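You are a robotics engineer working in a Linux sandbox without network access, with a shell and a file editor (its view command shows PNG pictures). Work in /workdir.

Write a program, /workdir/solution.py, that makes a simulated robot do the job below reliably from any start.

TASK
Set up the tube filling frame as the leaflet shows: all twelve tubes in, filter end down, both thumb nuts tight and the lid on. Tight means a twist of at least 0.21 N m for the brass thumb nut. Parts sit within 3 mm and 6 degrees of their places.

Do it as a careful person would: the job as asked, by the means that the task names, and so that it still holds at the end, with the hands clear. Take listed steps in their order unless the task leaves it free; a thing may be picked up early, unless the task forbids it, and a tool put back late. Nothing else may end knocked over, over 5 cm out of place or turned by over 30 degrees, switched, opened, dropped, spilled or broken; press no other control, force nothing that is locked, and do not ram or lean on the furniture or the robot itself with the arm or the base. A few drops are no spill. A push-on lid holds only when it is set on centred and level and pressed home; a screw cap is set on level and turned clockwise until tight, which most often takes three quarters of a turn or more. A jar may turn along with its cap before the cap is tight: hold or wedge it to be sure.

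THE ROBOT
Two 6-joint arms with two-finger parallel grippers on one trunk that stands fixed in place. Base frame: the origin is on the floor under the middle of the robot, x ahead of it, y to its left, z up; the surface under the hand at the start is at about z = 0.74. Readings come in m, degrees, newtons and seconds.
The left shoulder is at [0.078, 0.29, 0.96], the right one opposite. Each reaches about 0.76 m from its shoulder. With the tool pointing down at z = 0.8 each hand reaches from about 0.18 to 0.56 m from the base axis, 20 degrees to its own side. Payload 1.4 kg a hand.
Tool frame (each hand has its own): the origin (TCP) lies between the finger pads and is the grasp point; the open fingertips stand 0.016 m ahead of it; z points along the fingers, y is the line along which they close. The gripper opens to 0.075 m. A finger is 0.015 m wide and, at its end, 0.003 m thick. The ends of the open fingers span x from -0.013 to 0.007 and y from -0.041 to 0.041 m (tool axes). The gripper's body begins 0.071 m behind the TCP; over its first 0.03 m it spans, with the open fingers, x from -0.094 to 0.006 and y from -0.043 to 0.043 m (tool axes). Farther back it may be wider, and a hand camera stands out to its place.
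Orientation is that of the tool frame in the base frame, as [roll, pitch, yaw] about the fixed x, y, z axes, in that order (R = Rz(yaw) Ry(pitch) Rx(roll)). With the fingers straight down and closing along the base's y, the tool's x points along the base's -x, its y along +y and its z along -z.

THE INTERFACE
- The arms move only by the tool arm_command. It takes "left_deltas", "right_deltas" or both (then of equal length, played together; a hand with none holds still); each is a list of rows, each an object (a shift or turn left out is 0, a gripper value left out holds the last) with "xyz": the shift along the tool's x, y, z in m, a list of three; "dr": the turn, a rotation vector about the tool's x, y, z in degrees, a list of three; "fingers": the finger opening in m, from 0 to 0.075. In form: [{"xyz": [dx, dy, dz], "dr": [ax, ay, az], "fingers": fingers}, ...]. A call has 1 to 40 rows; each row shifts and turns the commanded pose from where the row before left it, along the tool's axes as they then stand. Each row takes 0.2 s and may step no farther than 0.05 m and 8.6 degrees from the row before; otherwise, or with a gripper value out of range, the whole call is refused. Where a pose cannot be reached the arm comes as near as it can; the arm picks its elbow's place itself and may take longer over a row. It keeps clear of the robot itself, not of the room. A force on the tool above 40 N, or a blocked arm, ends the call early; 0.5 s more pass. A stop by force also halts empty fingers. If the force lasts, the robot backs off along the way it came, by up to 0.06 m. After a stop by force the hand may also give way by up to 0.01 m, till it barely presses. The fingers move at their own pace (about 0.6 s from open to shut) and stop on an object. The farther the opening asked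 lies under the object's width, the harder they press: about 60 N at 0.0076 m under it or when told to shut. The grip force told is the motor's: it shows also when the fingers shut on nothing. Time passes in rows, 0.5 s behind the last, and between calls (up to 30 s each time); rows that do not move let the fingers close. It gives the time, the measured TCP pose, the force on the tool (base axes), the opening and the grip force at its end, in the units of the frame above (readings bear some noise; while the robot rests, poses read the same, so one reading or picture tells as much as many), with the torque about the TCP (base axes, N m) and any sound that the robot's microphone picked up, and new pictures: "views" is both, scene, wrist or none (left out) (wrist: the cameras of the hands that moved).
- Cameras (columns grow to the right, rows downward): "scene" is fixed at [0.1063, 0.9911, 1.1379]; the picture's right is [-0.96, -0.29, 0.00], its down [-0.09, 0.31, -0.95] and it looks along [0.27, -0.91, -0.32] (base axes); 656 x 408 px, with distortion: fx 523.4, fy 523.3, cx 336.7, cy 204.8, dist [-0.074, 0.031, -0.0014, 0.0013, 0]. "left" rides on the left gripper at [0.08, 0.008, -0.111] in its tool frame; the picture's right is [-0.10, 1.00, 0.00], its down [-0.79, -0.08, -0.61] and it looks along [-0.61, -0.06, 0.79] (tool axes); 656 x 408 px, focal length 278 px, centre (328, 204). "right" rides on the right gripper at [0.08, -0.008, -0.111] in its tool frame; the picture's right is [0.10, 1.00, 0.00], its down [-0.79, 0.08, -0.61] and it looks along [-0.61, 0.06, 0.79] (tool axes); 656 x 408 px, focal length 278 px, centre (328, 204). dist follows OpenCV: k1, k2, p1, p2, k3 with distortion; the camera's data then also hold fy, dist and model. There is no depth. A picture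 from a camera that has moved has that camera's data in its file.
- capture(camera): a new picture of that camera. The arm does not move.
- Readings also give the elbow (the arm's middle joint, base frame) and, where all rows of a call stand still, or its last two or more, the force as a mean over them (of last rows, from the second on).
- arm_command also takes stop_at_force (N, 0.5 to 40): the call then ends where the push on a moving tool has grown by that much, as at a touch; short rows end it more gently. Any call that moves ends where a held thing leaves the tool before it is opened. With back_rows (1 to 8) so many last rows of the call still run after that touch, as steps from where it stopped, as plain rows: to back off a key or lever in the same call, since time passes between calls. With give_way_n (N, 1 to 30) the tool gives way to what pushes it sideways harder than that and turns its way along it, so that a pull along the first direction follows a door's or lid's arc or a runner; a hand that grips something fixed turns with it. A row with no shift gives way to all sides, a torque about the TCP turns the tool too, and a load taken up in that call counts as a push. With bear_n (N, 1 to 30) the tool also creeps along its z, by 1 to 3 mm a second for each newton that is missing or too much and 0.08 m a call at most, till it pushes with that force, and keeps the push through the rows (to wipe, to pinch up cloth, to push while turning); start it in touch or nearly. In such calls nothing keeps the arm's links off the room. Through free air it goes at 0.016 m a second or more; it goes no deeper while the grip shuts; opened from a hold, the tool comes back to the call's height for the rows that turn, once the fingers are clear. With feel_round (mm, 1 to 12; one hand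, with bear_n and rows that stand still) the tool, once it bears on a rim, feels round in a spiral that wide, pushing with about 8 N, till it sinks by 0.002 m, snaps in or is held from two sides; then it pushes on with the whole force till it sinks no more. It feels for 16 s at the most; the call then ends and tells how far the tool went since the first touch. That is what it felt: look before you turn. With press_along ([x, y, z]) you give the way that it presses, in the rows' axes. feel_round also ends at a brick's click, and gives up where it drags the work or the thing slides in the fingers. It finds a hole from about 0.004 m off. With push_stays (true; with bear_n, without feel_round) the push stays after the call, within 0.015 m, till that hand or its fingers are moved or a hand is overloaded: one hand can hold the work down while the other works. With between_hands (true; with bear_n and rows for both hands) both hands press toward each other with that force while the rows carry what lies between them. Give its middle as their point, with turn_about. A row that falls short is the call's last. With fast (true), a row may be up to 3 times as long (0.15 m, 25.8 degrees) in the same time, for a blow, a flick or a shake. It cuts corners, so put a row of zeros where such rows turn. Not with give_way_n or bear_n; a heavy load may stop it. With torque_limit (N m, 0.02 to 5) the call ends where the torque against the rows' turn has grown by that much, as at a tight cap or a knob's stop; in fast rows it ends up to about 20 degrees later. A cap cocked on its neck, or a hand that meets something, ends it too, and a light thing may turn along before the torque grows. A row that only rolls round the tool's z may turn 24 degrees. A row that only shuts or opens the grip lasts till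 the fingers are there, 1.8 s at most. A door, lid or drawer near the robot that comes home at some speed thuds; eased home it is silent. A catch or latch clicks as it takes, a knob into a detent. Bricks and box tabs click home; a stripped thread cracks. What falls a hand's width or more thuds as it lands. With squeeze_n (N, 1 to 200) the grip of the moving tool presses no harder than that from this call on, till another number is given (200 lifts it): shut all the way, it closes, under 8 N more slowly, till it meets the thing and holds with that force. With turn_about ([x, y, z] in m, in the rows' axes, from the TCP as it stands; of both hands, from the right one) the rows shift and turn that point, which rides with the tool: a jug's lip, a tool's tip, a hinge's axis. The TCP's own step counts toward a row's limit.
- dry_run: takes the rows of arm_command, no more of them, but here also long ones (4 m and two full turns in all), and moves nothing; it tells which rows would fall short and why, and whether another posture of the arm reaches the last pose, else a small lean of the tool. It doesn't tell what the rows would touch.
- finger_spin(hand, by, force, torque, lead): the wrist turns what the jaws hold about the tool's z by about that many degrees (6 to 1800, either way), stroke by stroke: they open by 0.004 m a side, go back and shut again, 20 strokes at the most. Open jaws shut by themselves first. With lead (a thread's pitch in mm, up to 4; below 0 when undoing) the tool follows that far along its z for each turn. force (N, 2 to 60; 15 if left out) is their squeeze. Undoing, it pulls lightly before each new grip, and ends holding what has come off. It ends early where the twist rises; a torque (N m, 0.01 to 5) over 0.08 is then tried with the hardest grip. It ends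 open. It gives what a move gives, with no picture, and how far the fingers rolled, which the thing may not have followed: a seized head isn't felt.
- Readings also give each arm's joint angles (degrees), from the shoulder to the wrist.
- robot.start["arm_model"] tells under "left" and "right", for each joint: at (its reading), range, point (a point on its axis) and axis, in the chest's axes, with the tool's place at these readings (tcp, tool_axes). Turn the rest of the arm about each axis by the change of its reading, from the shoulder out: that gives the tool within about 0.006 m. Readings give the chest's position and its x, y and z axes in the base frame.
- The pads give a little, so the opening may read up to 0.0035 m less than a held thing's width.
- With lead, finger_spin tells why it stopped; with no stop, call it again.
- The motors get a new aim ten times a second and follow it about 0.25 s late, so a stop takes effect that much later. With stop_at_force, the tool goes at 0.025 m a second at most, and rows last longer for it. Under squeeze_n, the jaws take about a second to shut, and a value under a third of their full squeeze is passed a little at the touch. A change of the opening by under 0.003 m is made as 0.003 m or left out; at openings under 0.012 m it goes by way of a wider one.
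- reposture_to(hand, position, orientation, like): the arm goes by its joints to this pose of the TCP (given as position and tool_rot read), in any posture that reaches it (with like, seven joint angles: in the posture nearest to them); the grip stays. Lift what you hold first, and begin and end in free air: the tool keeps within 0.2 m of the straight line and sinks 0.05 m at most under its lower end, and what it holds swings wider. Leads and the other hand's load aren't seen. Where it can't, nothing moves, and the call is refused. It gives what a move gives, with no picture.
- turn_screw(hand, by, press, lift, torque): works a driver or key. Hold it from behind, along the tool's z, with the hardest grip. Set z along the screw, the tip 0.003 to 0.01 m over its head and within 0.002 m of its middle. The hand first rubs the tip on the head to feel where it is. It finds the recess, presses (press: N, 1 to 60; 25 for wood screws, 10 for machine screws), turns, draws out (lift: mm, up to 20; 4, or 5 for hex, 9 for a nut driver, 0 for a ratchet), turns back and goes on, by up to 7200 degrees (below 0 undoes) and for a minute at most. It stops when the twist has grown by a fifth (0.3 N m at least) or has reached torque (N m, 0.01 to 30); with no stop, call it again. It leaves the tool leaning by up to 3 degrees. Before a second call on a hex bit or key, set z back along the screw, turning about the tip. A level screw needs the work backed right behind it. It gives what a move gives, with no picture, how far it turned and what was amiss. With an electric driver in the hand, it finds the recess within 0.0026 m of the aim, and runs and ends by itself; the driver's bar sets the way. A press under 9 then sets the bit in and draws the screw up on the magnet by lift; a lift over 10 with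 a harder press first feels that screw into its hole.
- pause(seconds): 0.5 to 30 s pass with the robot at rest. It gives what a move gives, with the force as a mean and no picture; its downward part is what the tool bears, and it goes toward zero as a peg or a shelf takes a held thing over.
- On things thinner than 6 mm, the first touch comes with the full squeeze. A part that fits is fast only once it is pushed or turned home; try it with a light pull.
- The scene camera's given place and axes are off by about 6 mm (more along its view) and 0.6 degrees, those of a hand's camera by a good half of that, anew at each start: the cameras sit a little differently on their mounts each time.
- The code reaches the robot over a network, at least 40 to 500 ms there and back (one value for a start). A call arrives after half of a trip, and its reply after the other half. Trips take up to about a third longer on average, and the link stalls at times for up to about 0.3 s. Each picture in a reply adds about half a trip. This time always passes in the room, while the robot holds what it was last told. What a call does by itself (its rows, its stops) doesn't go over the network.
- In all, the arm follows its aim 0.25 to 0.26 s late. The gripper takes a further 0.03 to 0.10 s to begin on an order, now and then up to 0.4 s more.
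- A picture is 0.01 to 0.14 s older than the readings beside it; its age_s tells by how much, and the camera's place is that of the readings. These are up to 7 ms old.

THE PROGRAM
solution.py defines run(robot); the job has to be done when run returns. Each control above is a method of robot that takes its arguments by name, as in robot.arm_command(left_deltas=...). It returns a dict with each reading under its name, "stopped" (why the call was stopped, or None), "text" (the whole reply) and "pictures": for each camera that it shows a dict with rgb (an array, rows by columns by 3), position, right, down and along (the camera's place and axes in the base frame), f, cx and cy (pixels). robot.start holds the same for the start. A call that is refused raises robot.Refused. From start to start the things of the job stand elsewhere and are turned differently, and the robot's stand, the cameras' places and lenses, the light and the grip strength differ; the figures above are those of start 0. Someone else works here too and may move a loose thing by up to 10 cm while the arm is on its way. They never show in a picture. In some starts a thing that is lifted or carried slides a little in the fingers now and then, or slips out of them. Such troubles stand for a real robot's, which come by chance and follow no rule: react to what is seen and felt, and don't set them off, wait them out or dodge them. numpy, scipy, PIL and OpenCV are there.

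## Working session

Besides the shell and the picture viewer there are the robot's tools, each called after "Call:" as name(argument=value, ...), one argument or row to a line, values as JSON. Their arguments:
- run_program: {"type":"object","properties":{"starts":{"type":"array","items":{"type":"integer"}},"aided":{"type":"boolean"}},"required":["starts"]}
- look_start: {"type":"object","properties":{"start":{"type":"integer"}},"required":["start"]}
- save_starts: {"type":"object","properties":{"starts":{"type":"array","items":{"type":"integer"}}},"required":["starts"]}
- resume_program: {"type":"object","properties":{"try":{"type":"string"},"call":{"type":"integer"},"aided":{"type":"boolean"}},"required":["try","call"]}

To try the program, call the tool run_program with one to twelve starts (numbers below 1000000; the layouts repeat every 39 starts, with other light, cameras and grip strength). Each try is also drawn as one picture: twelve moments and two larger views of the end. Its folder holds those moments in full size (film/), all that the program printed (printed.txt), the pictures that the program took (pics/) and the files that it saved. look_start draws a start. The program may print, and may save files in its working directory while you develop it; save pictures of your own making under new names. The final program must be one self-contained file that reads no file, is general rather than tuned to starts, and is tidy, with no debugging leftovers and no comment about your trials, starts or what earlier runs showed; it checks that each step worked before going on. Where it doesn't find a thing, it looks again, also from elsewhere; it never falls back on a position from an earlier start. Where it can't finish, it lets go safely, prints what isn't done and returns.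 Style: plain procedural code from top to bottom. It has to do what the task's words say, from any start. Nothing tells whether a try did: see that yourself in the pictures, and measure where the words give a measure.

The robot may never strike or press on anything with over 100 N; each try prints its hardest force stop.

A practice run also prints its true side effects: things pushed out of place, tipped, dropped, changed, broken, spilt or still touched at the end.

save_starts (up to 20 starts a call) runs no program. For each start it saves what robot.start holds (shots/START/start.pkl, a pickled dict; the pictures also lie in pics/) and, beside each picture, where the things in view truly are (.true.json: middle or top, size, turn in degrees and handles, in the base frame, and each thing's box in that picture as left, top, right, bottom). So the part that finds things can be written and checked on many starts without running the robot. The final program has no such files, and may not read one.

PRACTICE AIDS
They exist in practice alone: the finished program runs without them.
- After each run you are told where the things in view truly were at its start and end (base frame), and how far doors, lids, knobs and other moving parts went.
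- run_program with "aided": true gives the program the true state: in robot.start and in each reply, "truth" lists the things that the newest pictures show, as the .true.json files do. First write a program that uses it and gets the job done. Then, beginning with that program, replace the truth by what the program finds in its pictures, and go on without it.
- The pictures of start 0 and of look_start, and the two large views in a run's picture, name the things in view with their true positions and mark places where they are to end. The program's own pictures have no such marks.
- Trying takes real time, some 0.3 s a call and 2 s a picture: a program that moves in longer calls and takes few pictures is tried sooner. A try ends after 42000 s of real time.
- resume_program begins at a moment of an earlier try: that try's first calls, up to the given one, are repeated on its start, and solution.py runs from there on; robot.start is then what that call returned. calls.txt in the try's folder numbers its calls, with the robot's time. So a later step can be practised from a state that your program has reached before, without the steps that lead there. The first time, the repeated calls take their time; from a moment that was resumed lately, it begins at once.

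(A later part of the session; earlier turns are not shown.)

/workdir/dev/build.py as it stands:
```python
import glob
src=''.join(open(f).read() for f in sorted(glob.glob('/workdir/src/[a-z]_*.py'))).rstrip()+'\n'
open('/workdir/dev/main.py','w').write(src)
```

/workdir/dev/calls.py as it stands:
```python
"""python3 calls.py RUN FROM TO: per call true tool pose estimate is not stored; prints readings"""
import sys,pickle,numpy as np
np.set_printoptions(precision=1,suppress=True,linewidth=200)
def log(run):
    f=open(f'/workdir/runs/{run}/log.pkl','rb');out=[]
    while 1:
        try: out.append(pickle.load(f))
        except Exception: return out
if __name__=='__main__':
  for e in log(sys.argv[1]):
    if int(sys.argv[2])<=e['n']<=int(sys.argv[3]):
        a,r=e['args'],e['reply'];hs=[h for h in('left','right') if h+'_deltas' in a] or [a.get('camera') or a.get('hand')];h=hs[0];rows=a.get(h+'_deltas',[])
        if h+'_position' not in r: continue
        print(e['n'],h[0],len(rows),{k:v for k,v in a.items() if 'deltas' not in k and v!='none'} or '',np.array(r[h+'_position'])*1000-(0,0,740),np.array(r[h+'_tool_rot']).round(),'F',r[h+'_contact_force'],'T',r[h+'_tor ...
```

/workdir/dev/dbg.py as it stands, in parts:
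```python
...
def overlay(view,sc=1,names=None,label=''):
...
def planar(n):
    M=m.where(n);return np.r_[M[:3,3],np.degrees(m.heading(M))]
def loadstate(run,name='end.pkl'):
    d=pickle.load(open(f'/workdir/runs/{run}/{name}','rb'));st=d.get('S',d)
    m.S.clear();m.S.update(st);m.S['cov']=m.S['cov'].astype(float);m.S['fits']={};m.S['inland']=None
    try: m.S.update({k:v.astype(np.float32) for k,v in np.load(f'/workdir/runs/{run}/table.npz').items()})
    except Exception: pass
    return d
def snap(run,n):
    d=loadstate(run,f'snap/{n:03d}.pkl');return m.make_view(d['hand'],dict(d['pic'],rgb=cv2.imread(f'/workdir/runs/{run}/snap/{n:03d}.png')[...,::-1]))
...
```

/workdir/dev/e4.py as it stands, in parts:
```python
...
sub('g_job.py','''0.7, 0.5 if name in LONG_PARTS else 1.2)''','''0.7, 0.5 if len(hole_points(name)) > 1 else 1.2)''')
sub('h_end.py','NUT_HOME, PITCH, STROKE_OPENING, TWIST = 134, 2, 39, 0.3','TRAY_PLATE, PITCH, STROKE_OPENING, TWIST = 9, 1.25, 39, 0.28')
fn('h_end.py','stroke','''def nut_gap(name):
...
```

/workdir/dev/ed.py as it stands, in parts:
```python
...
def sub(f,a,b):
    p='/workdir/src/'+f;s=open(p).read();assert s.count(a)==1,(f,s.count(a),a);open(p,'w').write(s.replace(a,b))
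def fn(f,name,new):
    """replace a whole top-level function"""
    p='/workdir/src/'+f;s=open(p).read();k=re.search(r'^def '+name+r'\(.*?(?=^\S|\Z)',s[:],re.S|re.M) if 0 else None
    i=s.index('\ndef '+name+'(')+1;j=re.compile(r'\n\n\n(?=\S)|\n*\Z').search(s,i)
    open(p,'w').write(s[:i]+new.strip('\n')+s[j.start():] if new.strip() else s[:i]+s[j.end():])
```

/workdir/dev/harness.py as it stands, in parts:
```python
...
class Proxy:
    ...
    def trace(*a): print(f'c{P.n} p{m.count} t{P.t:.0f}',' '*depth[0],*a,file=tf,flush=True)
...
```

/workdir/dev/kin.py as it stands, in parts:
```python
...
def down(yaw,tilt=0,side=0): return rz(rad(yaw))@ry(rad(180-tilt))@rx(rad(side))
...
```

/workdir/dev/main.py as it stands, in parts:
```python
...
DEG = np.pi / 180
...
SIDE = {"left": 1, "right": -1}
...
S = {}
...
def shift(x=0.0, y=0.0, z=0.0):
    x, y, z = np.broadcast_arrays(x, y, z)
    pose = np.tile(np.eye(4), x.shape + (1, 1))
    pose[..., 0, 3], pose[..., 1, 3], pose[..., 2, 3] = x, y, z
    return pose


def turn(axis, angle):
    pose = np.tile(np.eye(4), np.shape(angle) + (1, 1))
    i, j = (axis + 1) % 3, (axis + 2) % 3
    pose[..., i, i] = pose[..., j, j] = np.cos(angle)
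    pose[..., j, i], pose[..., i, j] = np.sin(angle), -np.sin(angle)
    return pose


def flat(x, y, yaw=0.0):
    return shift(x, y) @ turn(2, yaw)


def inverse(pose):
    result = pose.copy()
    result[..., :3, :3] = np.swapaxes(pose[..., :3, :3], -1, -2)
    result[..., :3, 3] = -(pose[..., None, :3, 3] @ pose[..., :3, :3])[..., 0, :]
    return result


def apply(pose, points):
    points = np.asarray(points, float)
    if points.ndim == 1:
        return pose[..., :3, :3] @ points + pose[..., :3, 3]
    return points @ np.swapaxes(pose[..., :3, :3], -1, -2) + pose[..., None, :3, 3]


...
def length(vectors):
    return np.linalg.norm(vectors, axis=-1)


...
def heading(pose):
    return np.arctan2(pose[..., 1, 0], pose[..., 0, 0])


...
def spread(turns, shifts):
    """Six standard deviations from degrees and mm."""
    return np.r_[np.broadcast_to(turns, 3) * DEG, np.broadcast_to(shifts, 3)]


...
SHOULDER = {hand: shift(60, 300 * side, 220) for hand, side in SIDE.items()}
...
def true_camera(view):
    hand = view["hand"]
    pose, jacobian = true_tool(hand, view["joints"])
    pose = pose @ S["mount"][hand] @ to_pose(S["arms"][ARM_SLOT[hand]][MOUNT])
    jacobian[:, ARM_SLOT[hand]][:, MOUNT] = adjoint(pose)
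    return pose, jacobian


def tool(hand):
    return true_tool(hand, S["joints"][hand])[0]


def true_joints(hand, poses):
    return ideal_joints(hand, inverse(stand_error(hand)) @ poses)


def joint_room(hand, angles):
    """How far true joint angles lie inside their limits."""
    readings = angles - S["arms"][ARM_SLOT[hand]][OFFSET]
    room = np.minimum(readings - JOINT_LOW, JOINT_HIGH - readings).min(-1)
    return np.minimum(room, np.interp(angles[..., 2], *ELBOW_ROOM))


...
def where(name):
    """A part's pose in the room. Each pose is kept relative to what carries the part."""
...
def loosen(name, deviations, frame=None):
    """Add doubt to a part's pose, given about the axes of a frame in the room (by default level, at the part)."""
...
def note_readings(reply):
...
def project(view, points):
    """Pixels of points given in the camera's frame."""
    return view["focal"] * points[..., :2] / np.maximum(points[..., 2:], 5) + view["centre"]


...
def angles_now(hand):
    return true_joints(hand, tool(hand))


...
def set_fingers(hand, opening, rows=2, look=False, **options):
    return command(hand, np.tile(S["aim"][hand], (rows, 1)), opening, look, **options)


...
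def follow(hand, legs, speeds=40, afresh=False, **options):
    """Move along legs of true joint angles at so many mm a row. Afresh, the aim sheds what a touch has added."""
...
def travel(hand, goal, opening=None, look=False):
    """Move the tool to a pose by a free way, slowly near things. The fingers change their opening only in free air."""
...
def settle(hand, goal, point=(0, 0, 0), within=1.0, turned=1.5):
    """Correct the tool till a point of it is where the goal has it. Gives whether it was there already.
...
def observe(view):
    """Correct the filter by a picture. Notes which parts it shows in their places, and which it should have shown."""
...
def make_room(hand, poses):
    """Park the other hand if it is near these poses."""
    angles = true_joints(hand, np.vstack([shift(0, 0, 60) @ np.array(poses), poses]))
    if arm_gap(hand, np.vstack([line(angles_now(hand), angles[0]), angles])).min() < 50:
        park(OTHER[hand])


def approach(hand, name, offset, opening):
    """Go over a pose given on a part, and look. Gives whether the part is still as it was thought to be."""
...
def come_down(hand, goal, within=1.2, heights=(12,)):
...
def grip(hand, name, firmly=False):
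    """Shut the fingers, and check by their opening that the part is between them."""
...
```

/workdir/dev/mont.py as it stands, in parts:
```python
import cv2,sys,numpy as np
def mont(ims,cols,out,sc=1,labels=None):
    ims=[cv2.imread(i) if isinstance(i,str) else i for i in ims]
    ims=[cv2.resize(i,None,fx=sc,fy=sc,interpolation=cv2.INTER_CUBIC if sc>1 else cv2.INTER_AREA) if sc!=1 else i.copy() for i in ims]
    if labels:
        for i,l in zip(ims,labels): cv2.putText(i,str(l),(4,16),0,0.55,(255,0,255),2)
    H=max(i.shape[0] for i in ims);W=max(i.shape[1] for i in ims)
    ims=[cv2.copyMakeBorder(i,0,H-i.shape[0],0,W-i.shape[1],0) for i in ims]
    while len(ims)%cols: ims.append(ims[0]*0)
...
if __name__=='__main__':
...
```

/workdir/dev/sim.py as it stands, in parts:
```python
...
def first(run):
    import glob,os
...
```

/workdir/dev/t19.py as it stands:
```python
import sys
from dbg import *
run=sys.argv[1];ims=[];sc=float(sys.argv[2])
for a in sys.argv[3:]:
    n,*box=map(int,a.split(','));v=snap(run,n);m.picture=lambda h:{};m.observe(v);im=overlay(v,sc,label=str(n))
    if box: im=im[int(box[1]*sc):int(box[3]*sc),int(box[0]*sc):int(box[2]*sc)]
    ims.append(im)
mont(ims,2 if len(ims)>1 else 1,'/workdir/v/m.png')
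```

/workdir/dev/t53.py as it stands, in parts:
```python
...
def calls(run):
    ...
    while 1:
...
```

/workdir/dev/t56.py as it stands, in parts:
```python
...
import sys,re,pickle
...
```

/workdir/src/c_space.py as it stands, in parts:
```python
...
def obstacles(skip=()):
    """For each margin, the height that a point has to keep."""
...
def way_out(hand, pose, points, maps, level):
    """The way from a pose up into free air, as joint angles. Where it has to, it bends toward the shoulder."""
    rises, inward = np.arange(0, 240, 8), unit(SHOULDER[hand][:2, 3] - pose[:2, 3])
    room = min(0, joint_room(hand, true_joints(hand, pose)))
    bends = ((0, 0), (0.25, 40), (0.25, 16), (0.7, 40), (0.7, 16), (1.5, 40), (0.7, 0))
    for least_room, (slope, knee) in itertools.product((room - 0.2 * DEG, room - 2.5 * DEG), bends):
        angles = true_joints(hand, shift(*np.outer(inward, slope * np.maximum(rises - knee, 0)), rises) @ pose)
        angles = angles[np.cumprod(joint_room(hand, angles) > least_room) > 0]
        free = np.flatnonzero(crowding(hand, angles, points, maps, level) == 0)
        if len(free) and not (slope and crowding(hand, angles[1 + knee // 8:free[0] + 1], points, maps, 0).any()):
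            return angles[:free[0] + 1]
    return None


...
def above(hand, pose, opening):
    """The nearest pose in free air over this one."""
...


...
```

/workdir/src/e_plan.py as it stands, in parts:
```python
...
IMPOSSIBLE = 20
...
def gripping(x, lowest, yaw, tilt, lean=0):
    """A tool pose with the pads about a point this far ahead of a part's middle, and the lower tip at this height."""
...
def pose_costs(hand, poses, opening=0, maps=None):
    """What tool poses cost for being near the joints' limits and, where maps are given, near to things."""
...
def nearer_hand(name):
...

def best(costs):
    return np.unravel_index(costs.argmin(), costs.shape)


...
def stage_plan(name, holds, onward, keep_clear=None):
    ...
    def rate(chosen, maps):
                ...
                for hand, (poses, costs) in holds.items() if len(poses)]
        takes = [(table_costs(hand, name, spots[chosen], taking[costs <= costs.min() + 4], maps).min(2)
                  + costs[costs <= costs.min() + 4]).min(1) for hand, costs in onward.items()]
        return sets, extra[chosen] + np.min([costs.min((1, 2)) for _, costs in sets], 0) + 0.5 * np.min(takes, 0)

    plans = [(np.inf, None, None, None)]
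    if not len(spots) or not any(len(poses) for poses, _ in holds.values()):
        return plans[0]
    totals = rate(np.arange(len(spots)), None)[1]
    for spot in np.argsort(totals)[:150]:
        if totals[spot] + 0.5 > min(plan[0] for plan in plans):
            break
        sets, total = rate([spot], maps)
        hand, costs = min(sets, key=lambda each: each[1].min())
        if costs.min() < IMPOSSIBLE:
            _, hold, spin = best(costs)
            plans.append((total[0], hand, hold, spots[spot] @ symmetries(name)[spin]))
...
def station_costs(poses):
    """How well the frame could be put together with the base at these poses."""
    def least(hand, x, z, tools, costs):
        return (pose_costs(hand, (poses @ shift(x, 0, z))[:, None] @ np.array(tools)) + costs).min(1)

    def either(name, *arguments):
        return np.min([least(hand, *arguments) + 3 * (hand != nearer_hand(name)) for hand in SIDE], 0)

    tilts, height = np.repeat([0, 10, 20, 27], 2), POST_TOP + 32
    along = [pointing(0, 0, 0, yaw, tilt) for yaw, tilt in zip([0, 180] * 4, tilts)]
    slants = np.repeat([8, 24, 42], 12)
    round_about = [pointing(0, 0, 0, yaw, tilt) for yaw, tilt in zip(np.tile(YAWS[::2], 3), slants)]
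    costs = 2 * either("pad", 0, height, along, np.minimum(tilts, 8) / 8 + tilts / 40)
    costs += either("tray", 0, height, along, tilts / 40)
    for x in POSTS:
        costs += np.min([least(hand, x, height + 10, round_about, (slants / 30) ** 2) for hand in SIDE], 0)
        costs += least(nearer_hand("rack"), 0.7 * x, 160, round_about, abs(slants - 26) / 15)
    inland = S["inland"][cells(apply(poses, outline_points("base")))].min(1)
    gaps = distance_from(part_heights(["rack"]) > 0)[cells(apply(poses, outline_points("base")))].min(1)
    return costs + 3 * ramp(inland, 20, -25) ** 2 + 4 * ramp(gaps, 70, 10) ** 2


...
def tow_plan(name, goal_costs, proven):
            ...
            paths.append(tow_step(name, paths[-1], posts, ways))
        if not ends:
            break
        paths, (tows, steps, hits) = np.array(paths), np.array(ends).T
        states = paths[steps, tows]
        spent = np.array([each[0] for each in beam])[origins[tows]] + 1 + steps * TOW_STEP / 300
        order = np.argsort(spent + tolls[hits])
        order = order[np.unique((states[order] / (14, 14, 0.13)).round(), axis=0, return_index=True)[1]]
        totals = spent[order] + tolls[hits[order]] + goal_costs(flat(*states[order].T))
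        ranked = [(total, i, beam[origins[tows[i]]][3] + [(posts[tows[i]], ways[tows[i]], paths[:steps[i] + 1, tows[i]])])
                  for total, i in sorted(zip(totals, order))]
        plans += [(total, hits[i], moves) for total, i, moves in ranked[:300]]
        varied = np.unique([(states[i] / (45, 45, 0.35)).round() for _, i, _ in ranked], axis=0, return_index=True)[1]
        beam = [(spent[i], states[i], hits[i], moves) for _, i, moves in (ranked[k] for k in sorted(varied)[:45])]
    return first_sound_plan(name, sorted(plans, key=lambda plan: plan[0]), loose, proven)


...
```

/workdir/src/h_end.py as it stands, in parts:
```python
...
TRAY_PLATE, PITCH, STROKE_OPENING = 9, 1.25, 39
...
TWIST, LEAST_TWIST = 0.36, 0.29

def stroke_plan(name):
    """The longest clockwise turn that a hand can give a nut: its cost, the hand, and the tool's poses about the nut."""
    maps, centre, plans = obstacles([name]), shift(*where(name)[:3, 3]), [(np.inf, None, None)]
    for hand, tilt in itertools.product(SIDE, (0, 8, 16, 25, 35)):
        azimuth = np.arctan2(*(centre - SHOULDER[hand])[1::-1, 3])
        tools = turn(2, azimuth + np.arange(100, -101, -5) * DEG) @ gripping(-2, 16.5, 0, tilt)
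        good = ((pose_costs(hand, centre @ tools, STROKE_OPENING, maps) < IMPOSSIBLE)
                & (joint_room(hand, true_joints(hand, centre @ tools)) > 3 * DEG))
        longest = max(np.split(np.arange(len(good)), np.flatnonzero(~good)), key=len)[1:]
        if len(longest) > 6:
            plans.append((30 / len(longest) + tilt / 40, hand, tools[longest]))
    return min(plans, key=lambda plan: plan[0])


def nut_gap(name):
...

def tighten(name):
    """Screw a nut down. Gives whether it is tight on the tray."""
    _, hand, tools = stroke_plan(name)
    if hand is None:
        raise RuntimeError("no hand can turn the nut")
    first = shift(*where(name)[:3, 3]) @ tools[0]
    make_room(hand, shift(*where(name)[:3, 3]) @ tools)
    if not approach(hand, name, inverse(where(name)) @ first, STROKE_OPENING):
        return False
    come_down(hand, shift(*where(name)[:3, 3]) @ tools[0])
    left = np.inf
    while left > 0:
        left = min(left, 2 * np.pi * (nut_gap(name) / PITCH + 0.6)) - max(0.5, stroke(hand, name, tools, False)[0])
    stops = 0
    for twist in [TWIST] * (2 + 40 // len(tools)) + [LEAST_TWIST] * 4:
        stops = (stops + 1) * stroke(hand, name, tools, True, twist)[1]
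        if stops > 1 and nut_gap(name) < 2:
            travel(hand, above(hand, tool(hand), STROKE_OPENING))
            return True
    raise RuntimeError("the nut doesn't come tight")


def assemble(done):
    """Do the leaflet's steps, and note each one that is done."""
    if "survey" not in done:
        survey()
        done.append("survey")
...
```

```bash
cd /workdir/dev; cat t53.py | head -12; cat ed.py; cat mock.py | head -30; python3 - <<'E'
from dbg import *
from t53 import calls
C={c['n']:c for c in calls('037_start215')}
loadstate('037_start215','snap/266.pkl');N=m.where('nut 2')
for n in (726,727,728,729):
    m.note_readings(C[n]['reply']);T=m.tool('right');print(n,T[:3,3],'tilt',np.degrees(np.arccos(-T[2,2])).round(1),'slope',np.degrees(np.arcsin(T[2,1])).round(1),'head in tool',m.apply(m.inverse(T)@N,(0,0,21.5)),np.degrees(m.angles_now('right')))
E
```

```text
"""torque of the strokes, with the nut's true yaw"""
import sys,pickle,numpy as np
def calls(run):
    f=open(f'/workdir/runs/{run}/log.pkl','rb')
    while 1:
        try: yield pickle.load(f)
        except Exception: return
if __name__=='__main__':
  for run in sys.argv[1:]:
    C=list(calls(run));out=[];last=None
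    for i,c in enumerate(C):
        if 'torque_limit' in c['args']:
import re
def sub(f,a,b):
    p='/workdir/src/'+f;s=open(p).read();assert s.count(a)==1,(f,s.count(a),a);open(p,'w').write(s.replace(a,b))
def fn(f,name,new):
    """replace a whole top-level function"""
    p='/workdir/src/'+f;s=open(p).read();k=re.search(r'^def '+name+r'\(.*?(?=^\S|\Z)',s[:],re.S|re.M) if 0 else None
    i=s.index('\ndef '+name+'(')+1;j=re.compile(r'\n\n\n(?=\S)|\n*\Z').search(s,i)
    open(p,'w').write(s[:i]+new.strip('\n')+s[j.start():] if new.strip() else s[:i]+s[j.end():])
import pickle,numpy as np
from scipy.spatial.transform import Rotation as Ro
class Mock:
    Refused=ValueError
    def __init__(s,m,n=0):
        s.m=m;s.start=pickle.load(open(f'/workdir/shots/{n}/start.pkl','rb'));s.r=dict(s.start);s.calls=0;s.t=0;s.hook=None
    def reply(s,hands=()):
        return dict(s.r,stopped=None,text='',time_s=s.t,pictures={h:s.start['pictures'][h] for h in hands})
    def capture(s,camera): return s.reply([camera])
    def arm_command(s,views='none',**k):
        s.calls+=1;hands=[]
        for h in('left','right'):
            if h+'_deltas' not in k: continue
            rows=k[h+'_deltas'];assert 1<=len(rows)<=40;hands.append(h)
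            R=Ro.from_euler('xyz',s.r[h+'_tool_rot'],degrees=True);p=np.array(s.r[h+'_position'])
            for w in rows:
                d,a=np.array(w.get('xyz',[0,0,0])),np.array(w.get('dr',[0,0,0]))
                assert np.linalg.norm(d)<=.05 and np.linalg.norm(a)<=8.6,(d,a)
                p=p+R.apply(d);R=R*Ro.from_rotvec(a,degrees=True)
                if 'fingers' in w: assert 0<=w['fingers']<=.075;s.r[h+'_opening']=w['fingers']
            s.r[h+'_position']=list(p);s.r[h+'_tool_rot']=list(R.as_euler('xyz',degrees=True));s.t+=.2*len(rows)+.7
        if s.hook: s.hook(k)
        return s.reply(hands if views=='wrist' else ())
726 [ 758.3  -203.39   30.49] tilt 62.8 slope -33.4 head in tool [ 0.85  5.94 11.02] [  8.04  84.04  39.14  -4.82  -8.98 -43.03]
727 [ 757.25 -201.47   26.94] tilt 62.5 slope -33.3 head in tool [-0.46  2.13  9.77] [  8.2   84.43  38.91  -4.68  -9.   -43.02]
728 [ 756.98 -201.36   27.02] tilt 62.3 slope -33.4 head in tool [-0.41  1.95 10.  ] [  8.27  84.38  38.89  -4.46  -8.8  -43.21]
729 [ 729.52 -208.33   30.24] tilt 63.4 slope -34.8 head in tool [-6.9  -5.29 36.7 ] [  8.17  74.13  61.   -17.46  -8.31 -43.93]
```

```bash
cd /workdir/dev; cat t43.py; python3 - <<'E'
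from dbg import *
import glob,os
from sim import first
seen={}
for d in sorted(glob.glob('/workdir/runs/0[23]*_start*')):
    run=os.path.basename(d);L=int(run.split('start')[1])%39
    try: loadstate(run,first(run))
    except Exception: continue
    if not all(n in m.S['pose'] and m.S['parent'][n] is None for n in m.NUTS+m.SLEEVES+['lid']): continue
    seen[L]=[round(min(m.length((m.where(n)-m.SHOULDER[h])[:2,3]) for h in m.SIDE)) for n in m.NUTS+m.SLEEVES+['lid']]
for k,i in (('nut',(0,1)),('sleeve',(2,3)),('lid',(4,))): print(k,sorted((v[j],L) for L,v in seen.items() for j in i)[-7:])
print(len(seen),sorted(seen))
E
```

```text
import sys
from dbg import *
for run in sys.argv[1:]:
    import glob,os
    c=sorted(int(os.path.basename(f)[:-4]) for f in glob.glob(f'/workdir/runs/{run}/ck/*.pkl'))
    loadstate(run,f'ck/{c[0]}.pkl' if c else 'end.pkl')
    print(run,' | '.join(f"{n} {planar(n)[0]:.0f},{planar(n)[1]:.0f},{planar(n)[3]:.0f}" for n in ['tray','lid','nut 1','nut 2','sleeve 1','sleeve 2'] if n in m.S['pose']))
nut [(537, 25), (552, 7), (556, 1), (599, 12), (617, 1), (679, 3), (719, 20)]
sleeve [(596, 25), (607, 10), (611, 33), (634, 31), (660, 14), (686, 12), (688, 4)]
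lid [(462, 22), (499, 12), (520, 25), (559, 37), (566, 4), (567, 31), (588, 36)]
22 [0, 1, 2, 3, 4, 7, 9, 10, 12, 14, 16, 20, 22, 23, 25, 26, 29, 31, 33, 35, 36, 37]
```

```bash
cd /workdir/dev; cat > /tmp/e1.py <<'E'
from ed import *
fn('h_end.py','stroke_plan','''
def stroke_plan(name):
    """The longest clockwise turn that a hand can give a nut: its cost, the hand, and the tool's poses about the nut."""
    maps, centre, plans = obstacles([name]), shift(*where(name)[:3, 3]), [(np.inf, None, None)]
    for hand, tilt in itertools.product(SIDE, (0, 8, 16, 25, 35, 45)):
        azimuth = np.arctan2(*(centre - SHOULDER[hand])[1::-1, 3])
        tools = turn(2, azimuth + np.arange(100, -101, -5) * DEG) @ gripping(-2, 16.5, 0, tilt)
        good = ((pose_costs(hand, centre @ tools, STROKE_OPENING, maps) < IMPOSSIBLE)
                & (joint_room(hand, true_joints(hand, centre @ tools)) > 3 * DEG))
        tools = tools[max(np.split(np.arange(len(good)), np.flatnonzero(~good)), key=len)[1:]]
        if len(tools) > 6 and pose_costs(hand, shift(0, 0, 40) @ centre @ tools[len(tools) // 2]) < IMPOSSIBLE:
            plans.append((30 / len(tools) + tilt / 40, hand, tools))
    return min(plans, key=lambda plan: plan[0])
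''')
fn('h_end.py','stroke','''
def swing(hand, name, tools, end, speed=40, **options):
    """Turn the hand about a nut, from the nearest of these poses to the one with this number."""
    start = (tools[:, :3, :3] * tool(hand)[:3, :3]).sum((1, 2)).argmax()
    numbers = np.r_[np.arange(start, end, 1 if end > start else -1)[1:], end]
    angles = true_joints(hand, shift(*where(name)[:3, 3]) @ tools[numbers])
    return follow(hand, [np.vstack([angles_now(hand), angles])], speed, **options)


def stroke(hand, name, tools, firmly, twist=TWIST):
    """Grip a nut and turn it. Gives how far the hand turned, and whether the twist stopped it.

    A light grip slips once the nut is down. A firm one turns slowly, so that the stop comes in time.
    """
    observe(swing(hand, name, tools, 0, look=True, rest=2))
    settle(hand, shift(*where(name)[:3, 3]) @ tools[0], within=1.2)
    grip(hand, name, firmly)
    tight, start = False, tool(hand)
    try:
        swing(hand, name, tools, len(tools) - 1, 2.5 if firmly else 40, torque_limit=twist)
    except RuntimeError:
        tight = firmly and "torque" in (S["reply"]["stopped"] or "")
    set_fingers(hand, STROKE_OPENING, 3)
    turned = (heading(start) - heading(tool(hand)) + 0.5) % (2 * np.pi) - 0.5
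    S["pose"][name][2, 3] -= np.clip(nut_gap(name), 0, PITCH * max(turned, 0) / (2 * np.pi))
    loosen(name, spread(0, (0, 0, 0.5)))
    return turned, tight
''')
fn('h_end.py','tighten','''
def tighten(name):
    """Screw a nut down. Gives whether it is tight on the tray."""
    _, hand, tools = stroke_plan(name)
    if hand is None:
        raise RuntimeError("no hand can turn the nut")
    middle = len(tools) // 2
    make_room(hand, shift(*where(name)[:3, 3]) @ tools)
    if not approach(hand, name, inverse(where(name)) @ shift(*where(name)[:3, 3]) @ tools[middle], STROKE_OPENING):
        return False
    come_down(hand, shift(*where(name)[:3, 3]) @ tools[middle])
    left = np.inf
    while left > 0:
        turned = max(0.5, stroke(hand, name, tools, False)[0])
        left = min(left - turned, 2 * np.pi * (nut_gap(name) / PITCH + 0.6))
    stops = 0
    for twist in [TWIST] * (2 + 40 // len(tools)) + [LEAST_TWIST] * 4:
        stops = (stops + 1) * stroke(hand, name, tools, True, twist)[1]
        if stops > 1:
            break
    observe(swing(hand, name, tools, middle, look=True, rest=2))
    travel(hand, above(hand, tool(hand), STROKE_OPENING))
    if stops < 2 or nut_gap(name) > 2:
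        raise RuntimeError("the nut doesn't come tight")
    return True
''')
sub('c_space.py','(room - 0.2 * DEG, room - 2.5 * DEG), bends)','(room - 0.2 * DEG, max(room - 2.5 * DEG, -3.5 * DEG)), bends)')
sub('e_plan.py','''def best(costs):''','''def in_batches(rate, items):
    """Rate many items a few at a time, which spares memory."""
    return np.concatenate([rate(items[i:i + 200]) for i in range(0, len(items), 200)])


def best(costs):''')
sub('e_plan.py','totals = rate(np.arange(len(spots)), None)[1]','totals = in_batches(lambda chosen: rate(chosen, None)[1], np.arange(len(spots)))')
sub('e_plan.py','goal_costs(flat(*states[order].T))','in_batches(goal_costs, flat(*states[order].T))')
E
PYTHONPATH=. python3 /tmp/e1.py; python3 - <<'E'
import build
from dbg import *
for run in ['037_start231','037_start228','037_start217']:
    loadstate(run);n='nut 2';c,h,T=m.stroke_plan(n);print(run,planar(n),c,h,0 if T is None else (len(T),np.degrees(np.arccos(-T[0,2,2])).round()))
loadstate('037_start231');m.S['ground'][:]=0
for n in list(m.S['pose']):
    if n!='nut 2': del m.S['pose'][n],m.S['parent'][n]
for d in range(240,680,20):
    m.S['parent']['nut 2']=None;m.S['pose']['nut 2']=m.shift(60+d*.9,300+d*.436,136);c,h,T=m.stroke_plan('nut 2');print(d,0 if T is None else (len(T),int(np.degrees(np.arccos(-T[0,2,2])).round())),end='; ')
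E
```

```text
037_start231 [469.51 103.1  142.7   86.53] 1.2571428571428571 left (35, np.float64(16.0))
037_start228 [524.69 134.97 142.61   6.3 ] 1.4344827586206899 left (29, np.float64(16.0))
037_start217 [636.67  88.9  143.14 -43.37] 3.125 left (15, np.float64(45.0))
240 (40, 0); 260 (40, 0); 280 (40, 0); 300 (40, 0); 320 (40, 0); 340 (40, 0); 360 (40, 0); 380 (40, 0); 400 (40, 8); 420 (40, 8); 440 (40, 8); 460 (36, 16); 480 (31, 16); 500 (25, 16); 520 (25, 25); 540 (25, 35); 560 (21, 35); 580 (21, 45); 600 (19, 45); 620 (15, 45); 640 0; 660 0; 
```

```bash
cd /workdir/dev; cat > /tmp/e1.py <<'E'
from ed import *
sub('e_plan.py','''        costs += least(nearer_hand("rack")''','''        reach = np.min([length((poses @ shift(x) - SHOULDER[hand])[:, :2, 3]) for hand in SIDE], 0)
        costs += (np.maximum(reach - 490, 0) / 45) ** 2
        costs += least(nearer_hand("rack")''')
E
PYTHONPATH=. python3 /tmp/e1.py; python3 t56.py 037_start{220,199,226,224,221,207,230,231,228,217,215,232}; awk '$1>="c405" && $1<="c470" && length($1)==4' ../runs/037_start220/trace.txt | grep -v "watch_over" | cut -c1-150 | head -70
```

```text
220 pL1(11,399) bL1(30,401) t1(18,459) t1(18,447) t1(18,440) t1(18,432) t1(17,426) t1(18,420) t12(18,410) t4(53,404) t3(19,411) t1(18,401) t1(18,393) t1(18,389) t1(18,376) sR1(20,433) sL1(42,372) tR1(27,521) nR1(8,431) nL1(33,372) lR1(29,517)
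199 pL1(23,377) bL1(4,410) t4(19,464) t1(20,443) t2(16,448) t1(19,425) t1(16,430) t1(20,411) t5(16,411) t9(20,393) t4(19,387) t1(20,381) t1(17,378) t1(17,362) sR1(17,411) sL1(52,340) tR1(26,489) nR2(7,419) nR1(37,572) lR1(28,486)
226 pL1(21,486) bL1(21,508) t1(34,581) t1(34,562) t2(34,560) t1(27,544) t1(26,542) t2(26,521) t1(25,520) t1(19,505) t1(18,501) t1(18,487) t1(20,484) t2(19,469) sR1(18,400) sR1(48,522) tR1(43,455) nR1(7,402) nR1(28,521) lR1(12,452)
224 pR1(4,376) bL1(19,467) t2(19,525) t2(20,513) t1(22,507) t2(16,489) t1(15,485) t1(12,466) t1(15,464) t2(16,447) t2(15,444) t4(15,423) t1(15,424) t1(16,404) sL1(18,380) sL2(38,551) tR1(12,410) nR1(13,340) nL1(8,384) lR1(5,404)
221 pL1(37,375) bL1(3,381) t1(13,413) t1(13,402) t2(11,393) t1(12,388) t1(11,384) t1(12,384) t2(11,380) t1(12,373) t1(11,365) t1(11,361) t2(11,354) t1(12,355) sR1(18,426) sL1(26,367) tR1(45,534) nR1(18,425) nR1(48,633) lR1(28,530)
207 pL1(18,468) bL1(27,517) t1(34,585) t1(34,570) t3(28,558) t3(27,544) t1(27,536) t2(21,522) t1(22,511) t1(14,498) t2(15,490) t3(16,473) t1(15,468) t1(13,454) sL2(18,426) sL2(56,612) tR1(19,433) nR2(7,408) nR1(29,478) lR1(12,427)
230 pL1(21,417) bL1(5,419) t1(20,453) t1(20,442) t1(20,433) t1(19,428) t1(18,426) t1(20,421) t1(19,415) t2(20,417) t1(20,406) t1(20,397) t1(20,391) t2(20,387) sR1(22,361) sR1(42,568) tR1(13,471) nR1(12,366) nR1(42,572) lR1(18,470)
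231 pR3(43,474) bL1(28,487) t2(28,549) t2(21,532) t1(21,532) t1(21,516) t1(21,513) t2(22,501) t1(13,495) t2(13,488) t1(13,480) t1(15,476) t1(13,464) t1(14,452) sR1(20,426) sR1(40,564) tR1(25,492) nR1(9,426) nR1(40,567)
228 pL1(12,391) bL1(11,429) t1(18,479) t1(18,461) t1(17,457) t1(18,443) t1(18,441) t1(18,423) t2(18,417) t1(18,407) t2(17,401) t1(18,396) t1(18,384) t1(18,368) sL1(22,495) sR1(42,436) tR1(45,513) nR1(11,434) nL1(32,494)
217 pL1(18,455) bL1(18,484) t1(34,574) t2(29,565) t1(28,549) t3(21,538) t1(23,525) t1(22,514) t2(16,503) t1(15,487) t1(15,477) t1(15,463) t1(15,452) t1(16,437) sR1(40,509) sL1(50,604) tR1(44,570) nR1(29,511) nL1(49,605)
215 pL2(21,422) bL1(22,455) t2(26,550) t1(26,547) t1(25,521) t1(24,517) t2(18,492) t1(18,494) t1(18,462) t2(18,464) t1(18,436) t1(18,436) t1(18,409) t1(18,409) sL1(33,359) sL2(43,583) tL6(22,475) nL1(13,361)
232 pL1(16,463) bL1(17,484) t1(27,558) t1(29,542) t1(28,538) t1(21,519) t4(21,517) t1(15,499) t1(21,500) t2(14,482) t1(14,478) t1(14,467) t2(14,463) t2(15,442) sR2(18,352) sR1(19,479)
c405 p134 t835      see l 17 bad:   held tube 6 ok [424.9 128.9  57.1]
c406 p135 t835       see r 10 bad: block pad t1 t11 t3 t5 t7 t9  held tube 6 ok [424.9 129.   57.3]
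c409 p136 t839     detect ({}) rack <0,0,0> [486.1 390.8] 130
c409 p136 t839      = 0
c409 p136 t839      see l 13 bad: nut1 nut2 rack tray  held tube 6 ok [422.7 127.1  57.6]
c412 p137 t841      see l 14 bad: nut1 nut2 tray  held tube 6 ok [421.5 128.3  56.4]
c415 p138 t844      see l 15 bad: nut1 tray  held tube 6 ok [425.3 127.6  58. ]
c415 p138 t844      err tube [0.5 0.7 4. ] side 0.8 top 4.0 F [-4.3 -0.6 -1.6]
c416 p139 t847      see l 14 bad: nut1 nut2 tray  held tube 6 ok [426.5 126.4  51.2]
c417 p140 t847       see r 15 bad: block pad t1  held tube 6 ok [425.9 126.9  51.8]
c417 p140 t847      err tube [ 0.9  0.2 -2.3] side 0.9 top -2.3 F [-3.1  0.2 10.8]
c420 p141 t851      see l 16 bad:   held tube 6 ok [422.7 126.7  56.2]
c421 p142 t851       see r 17 bad: t6  held tube 6 BAD [422.8 126.8  56.2]
c423 p143 t853      see l 16 bad:   held tube 6 ok [423.9 128.   56.6]
c423 p143 t853      err tube [-1.8 -0.   2.5] side 1.8 top 2.5 F [ 0.  -1.  -2.9]
c424 p144 t856      see l 16 bad:   held tube 6 ok [428.1 125.   50.3]
c425 p145 t856       see r 11 bad: block pad t1 t11 t5 t7 t9  held tube 6 ok [424.9 127.6  52.8]
c425 p145 t856      err tube [ 1.9  0.4 -1.1] side 2.0 top -1.1 F [-1.7 -0.6  8.7]
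c428 p146 t861      see l 13 bad: nut1 nut2 tray  held tube 6 ok [419.  130.   56.5]
c429 p147 t863       see r 10 bad: block pad t1 t11 t3 t5 t6 t9  held tube 6 BAD [418.6 129.8  56.5]
c431 p148 t865      see l 13 bad: nut1 nut2 tray  held tube 6 ok [423.4 126.8  57.4]
c431 p148 t865      err tube [-0.2 -0.6  3.1] side 0.6 top 3.1 F [5.4 0.5 0.2]
c432 p149 t868      see l 13 bad: nut1 nut2 tray  held tube 6 ok [425.1 126.2  47.3]
c433 p150 t868       see r 11 bad: block pad t1 t11 t3 t5 t9  held tube 6 ok [428.  124.3  44.4]
c433 p150 t868      err tube [ 4.7 -0.9 -9.8] side 4.7 top -9.8 F [ 0.2 -0.5  2.3]
c437 p151 t873      see l 15 bad: nut1  held tube 6 ok [422.3 128.1  59.6]
c438 p152 t873       see r 11 bad: block pad t1 t11 t3 t5 t9  held tube 6 ok [423.2 127.3  58.5]
c440 p153 t876      see l 15 bad: nut1  held tube 6 ok [422.2 128.6  57. ]
c440 p153 t876      err tube [-2.5  0.5  2.7] side 2.6 top 2.7 F [ 3.7 -0.6 -0.4]
c441 p154 t878      see l 14 bad: nut1 nut2  held tube 6 ok [423.4 127.6  50.1]
c442 p155 t878       see r 10 bad: block pad t1 t11 t3 t5 t7 t9  held tube 6 ok [422.3 128.3  50.5]
c442 p155 t878      err tube [-2.4  0.3 -3.9] side 2.4 top -3.9 F [-1.4 -0.1  7.8]
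c449 p156 t886      see l 14 bad: nut1 nut2  held tube 6 ok [425.6 125.9  59.9]
c450 p157 t886       see r 10 bad: block pad t1 t11 t3 t5 t7 t9  held tube 6 ok [425.7 125.7  59.8]
c454 p158 t890      see l 14 bad: nut1 nut2  held tube 6 ok [422.9 128.2  57.8]
c456 p159 t891      see l 14 bad: nut1 nut2  held tube 6 ok [422.7 126.4  58.2]
c456 p159 t891      err tube [-1.3 -1.2  3.7] side 1.8 top 3.7 F [-3.2  1.3 -0.5]
c457 p160 t894      see l 14 bad: nut1  held tube 6 ok [424.7 124.2  50. ]
c458 p161 t894       see r 10 bad: block pad t1 t11 t3 t5 t9  held tube 6 ok [422.2 125.9  50.9]
c458 p161 t894      err tube [-1.5 -1.8 -3.6] side 2.3 top -3.6 F [-2.1  0.5  9. ]
c462 p162 t900      see l 14 bad: nut1  held tube 6 ok [424.1 127.8  57.6]
c463 p163 t900       see r 10 bad: block pad t1 t11 t3 t5 t9  held tube 6 ok [424.8 127.3  57. ]
c465 p164 t902      see l 14 bad: nut1  held tube 6 ok [425.  127.4  58.4]
c465 p164 t902      err tube [0.4 0.8 3.8] side 0.9 top 3.8 F [ 1.9  0.2 -1.2]
c466 p165 t905      see l 15 bad: nut1  held tube 6 ok [429.3 124.6  50.1]
c467 p166 t905       see r 10 bad: block pad t1 t11 t3 t5 t9  held tube 6 ok [427.1 126.1  51. ]
c467 p166 t905      err tube [ 2.8  0.6 -3.5] side 2.8 top -3.5 F [-4.  -0.4  6.7]
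```

```bash
cd /workdir/dev; python3 t19.py 037_start220 2 138,170,20,490,260 140 145 150 158,170,20,490,260 166 >/dev/null; python3 - <<'E'
from dbg import *
ims=[]
for n in (138,140,145,149,150,166):
    v=snap('037_start220',n);m.picture=lambda h:{};m.observe(v);im=overlay(v,4)
    c=m.project(v,m.apply(m.inverse(m.true_camera(v)[0])@m.where('tube 6'),(0,0,25)));x,y=(c*4).astype(int);x=np.clip(x,230,2394);y=np.clip(y,200,1432)
    im=im[y-200:y+200,x-230:x+230].copy();cv2.putText(im,str(n),(4,20),0,.7,(0,255,255),2);ims.append(im)
mont(ims,3,'/workdir/v/m.png')
E
```

```text
(no output)
```

View /workdir/v/m.png

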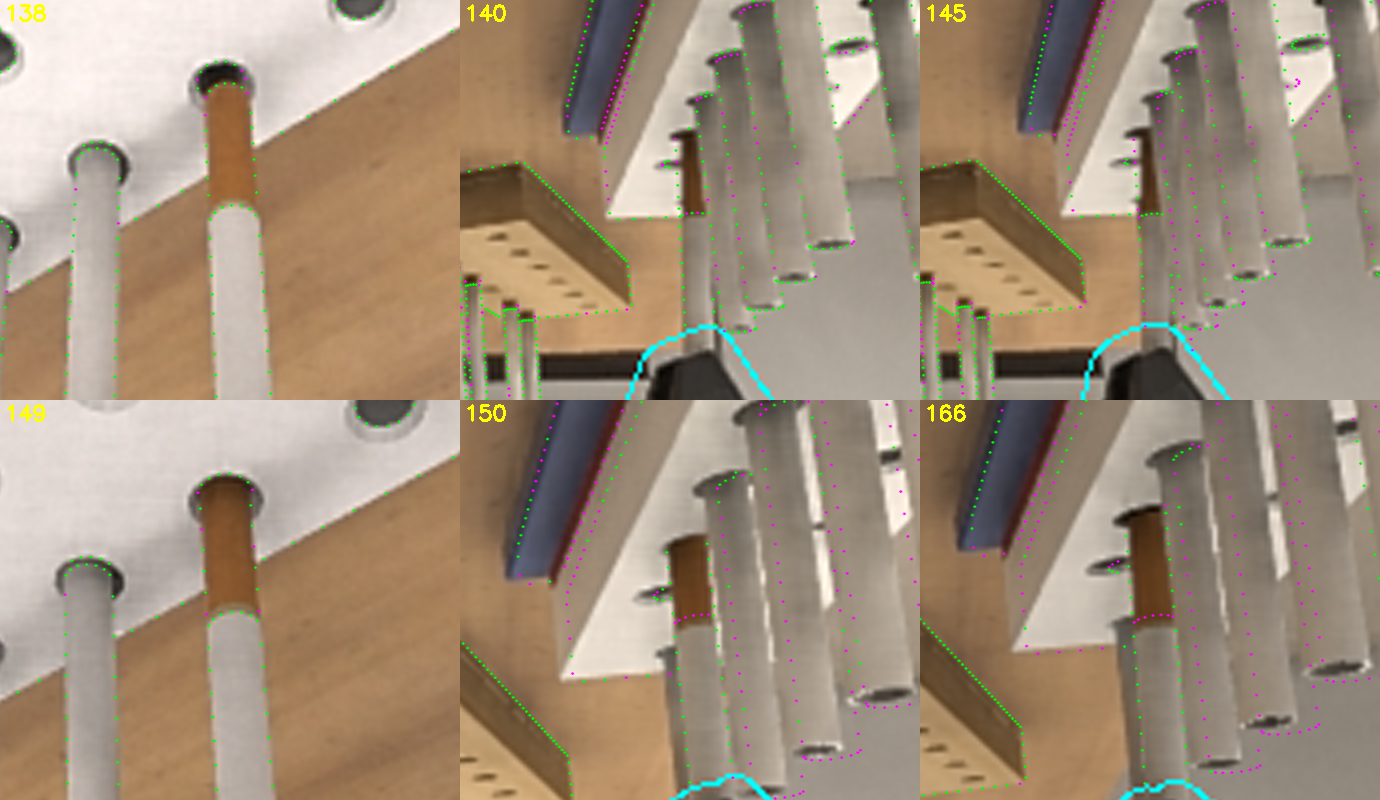

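```bash
cd /workdir/dev; cat > t60.py <<'E'
"""share of views in which the frame's big parts don't fit"""
import sys,re,glob
for f in sorted(glob.glob(f'/workdir/runs/{sys.argv[1]}*/trace.txt')):
    n=0;bad=[];on=False
    for l in open(f):
        if 'persist advance tube' in l: on=True
        if on and ' see ' in l:
            n+=1;b=l.split('bad:')[1].split('held')[0].split()
            if 'block' in b or sum(x[0]=='t' and x[1].isdigit() for x in b)>3: bad.append(l.split()[1][1:]+l.split()[4])
    print(f.split('/')[-2],n,len(bad),' '.join(bad[:28]))
E
python3 t60.py 037; cat t41.py | head -20
```

```text
037_start199 330 54 157r 158l 159l 160l 161l 162r 163l 164r 165l 166r 167l 168r 172r 173l 174r 175l 176l 177l 178l 179r 180l 185r 187l 189l 190r 192r 196r 198r
037_start207 266 1 157l
037_start215 266 6 75l 197l 198l 215l 263l 316l
037_start217 198 4 188l 220l 232l 240l
037_start220 305 26 123r 125r 127r 135r 140r 145r 147r 150r 152r 155r 157r 161r 163r 166r 168r 171r 173r 175r 177r 179r 182r 185r 187r 192r 194r 205l
037_start221 230 20 49l 122r 209r 210r 219r 227l 239l 240l 241l 242l 243l 244l 245l 246l 247l 248l 249l 250l 251l 252l
037_start224 256 34 72l 98r 228r 234r 261l 262l 267l 271r 272r 273r 274r 275r 276r 277r 278r 279r 280r 281r 282r 283r 284r 285r 287l 288l 289l 290l 291l 292l
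037_start226 221 24 82r 87r 89r 107r 240l 242r 243r 244r 245r 246r 247r 248r 249r 250r 251r 252r 253r 254r 255r 256r 257r 258r 260l 261l
037_start228 177 2 74r 198r
037_start230 208 14 57r 92r 109r 120r 121l 122l 123l 124l 125r 126l 127r 128l 129l 209r
037_start231 193 1 72l
037_start232 177 0 
"""part in the tool frame at calls after a snap: t41 RUN snap part a b"""
import sys
from dbg import *
from calls import log
run,n,part=sys.argv[1],int(sys.argv[2]),sys.argv[3];v=snap(run,n);h=v['hand'];print('before',m.where(part)[:3,3]);m.picture=lambda h:{};m.observe(v);print('after',m.where(part)[:3,3],'sd',np.diag(m.relative(v,part)[1]@m.S['cov']@m.relative(v,part)[1].T)[3:]**.5)
for e in log(run):
    if int(sys.argv[4])<=e['n']<=int(sys.argv[5]) and 'left_position' in e['reply']:
        m.note_readings(e['reply']);print(e['n'],'tool in part(room axes)',m.tool(h)[:3,3]-m.where(part)[:3,3],'part z21 in tool',m.apply(m.inverse(m.tool(h))@m.where(part),(0,0,21.5)),np.degrees(m.S['joints'][h]))
```

```bash
cd /workdir/dev; grep -E " p(15[3-9]|16[0-2]) " ../runs/037_start199/trace.txt | cut -c1-150; python3 - <<'E'
from dbg import *
ims=[]
for r,n in (('199',157),('199',159),('199',162),('230',120),('230',122),('220',123)):
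    v=snap('037_start'+r,n);m.picture=lambda h:{};m.observe(v);im=overlay(v,2)
    c=m.project(v,m.apply(m.inverse(m.true_camera(v)[0])@m.where('block'),(0,0,35)));x,y=(c*2).astype(int);x=np.clip(x,330,982);y=np.clip(y,190,626)
    im=im[y-190:y+190,x-330:x+330].copy();cv2.putText(im,f'{r} {n}',(4,20),0,.7,(0,255,255),2);ims.append(im)
mont(ims,2,'/workdir/v/m.png')
E
```

```text
c508 p153 t942      see l 18 bad:   held tube 12 ok [390.   62.3  57.4]
c508 p153 t942      err tube [0.6 0.2 3.9] side 0.6 top 3.9 F [ 5.8  0.6 -0.8]
c509 p154 t945      see l 18 bad:   held tube 12 ok [386.   65.2  52. ]
c509 p154 t945     watch_over left tube 12 <-14,14,0>
c510 p155 t945       see r 19 bad:   held tube 12 ok [385.   65.3  53.2]
c510 p155 t945      err tube [-5.2 -0.2 -0.2] side 5.2 top -0.2 F [ 0.8 -1.  14.1]
c514 p156 t950      see l 19 bad:   held tube 12 ok [391.5  61.5  55.4]
c514 p156 t950     watch_over left tube 12 <-14,14,0>
c515 p157 t955       see r 7 bad: block pad t1 t11 t3 t5 t9  held tube 12 ok [391.3  61.4  55.6]
c518 p158 t957      see l 14 bad: t10 t4 t6 t8 tray  held tube 12 ok [387.3  59.1  56.9]
c520 p159 t959      see l 14 bad: t10 t4 t6 t8 tray  held tube 12 ok [387.5  59.1  56.8]
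c523 p160 t961      see l 13 bad: t10 t4 t6 t8 tray  held tube 12 ok [388.5  61.3  58.1]
c524 p160 t962      err tube [ 2.2 -0.6  3.8] side 2.3 top 3.8 F [-5.4  0.8 -1. ]
c525 p161 t965      see l 14 bad: t10 t4 t6 t8  held tube 12 ok [387.9  61.1  44.6]
c525 p161 t965     watch_over left tube 12 <-14,14,0>
c526 p162 t965       see r 5 bad: block pad rack t1 t10 t11 t3 t5 t9  held tube 12 ok [388.1  61.1  44.2]
c526 p162 t965      err tube [ 2.2  1.6 -9.2] side 2.7 top -9.2 F [-0.2  0.4  2. ]
```

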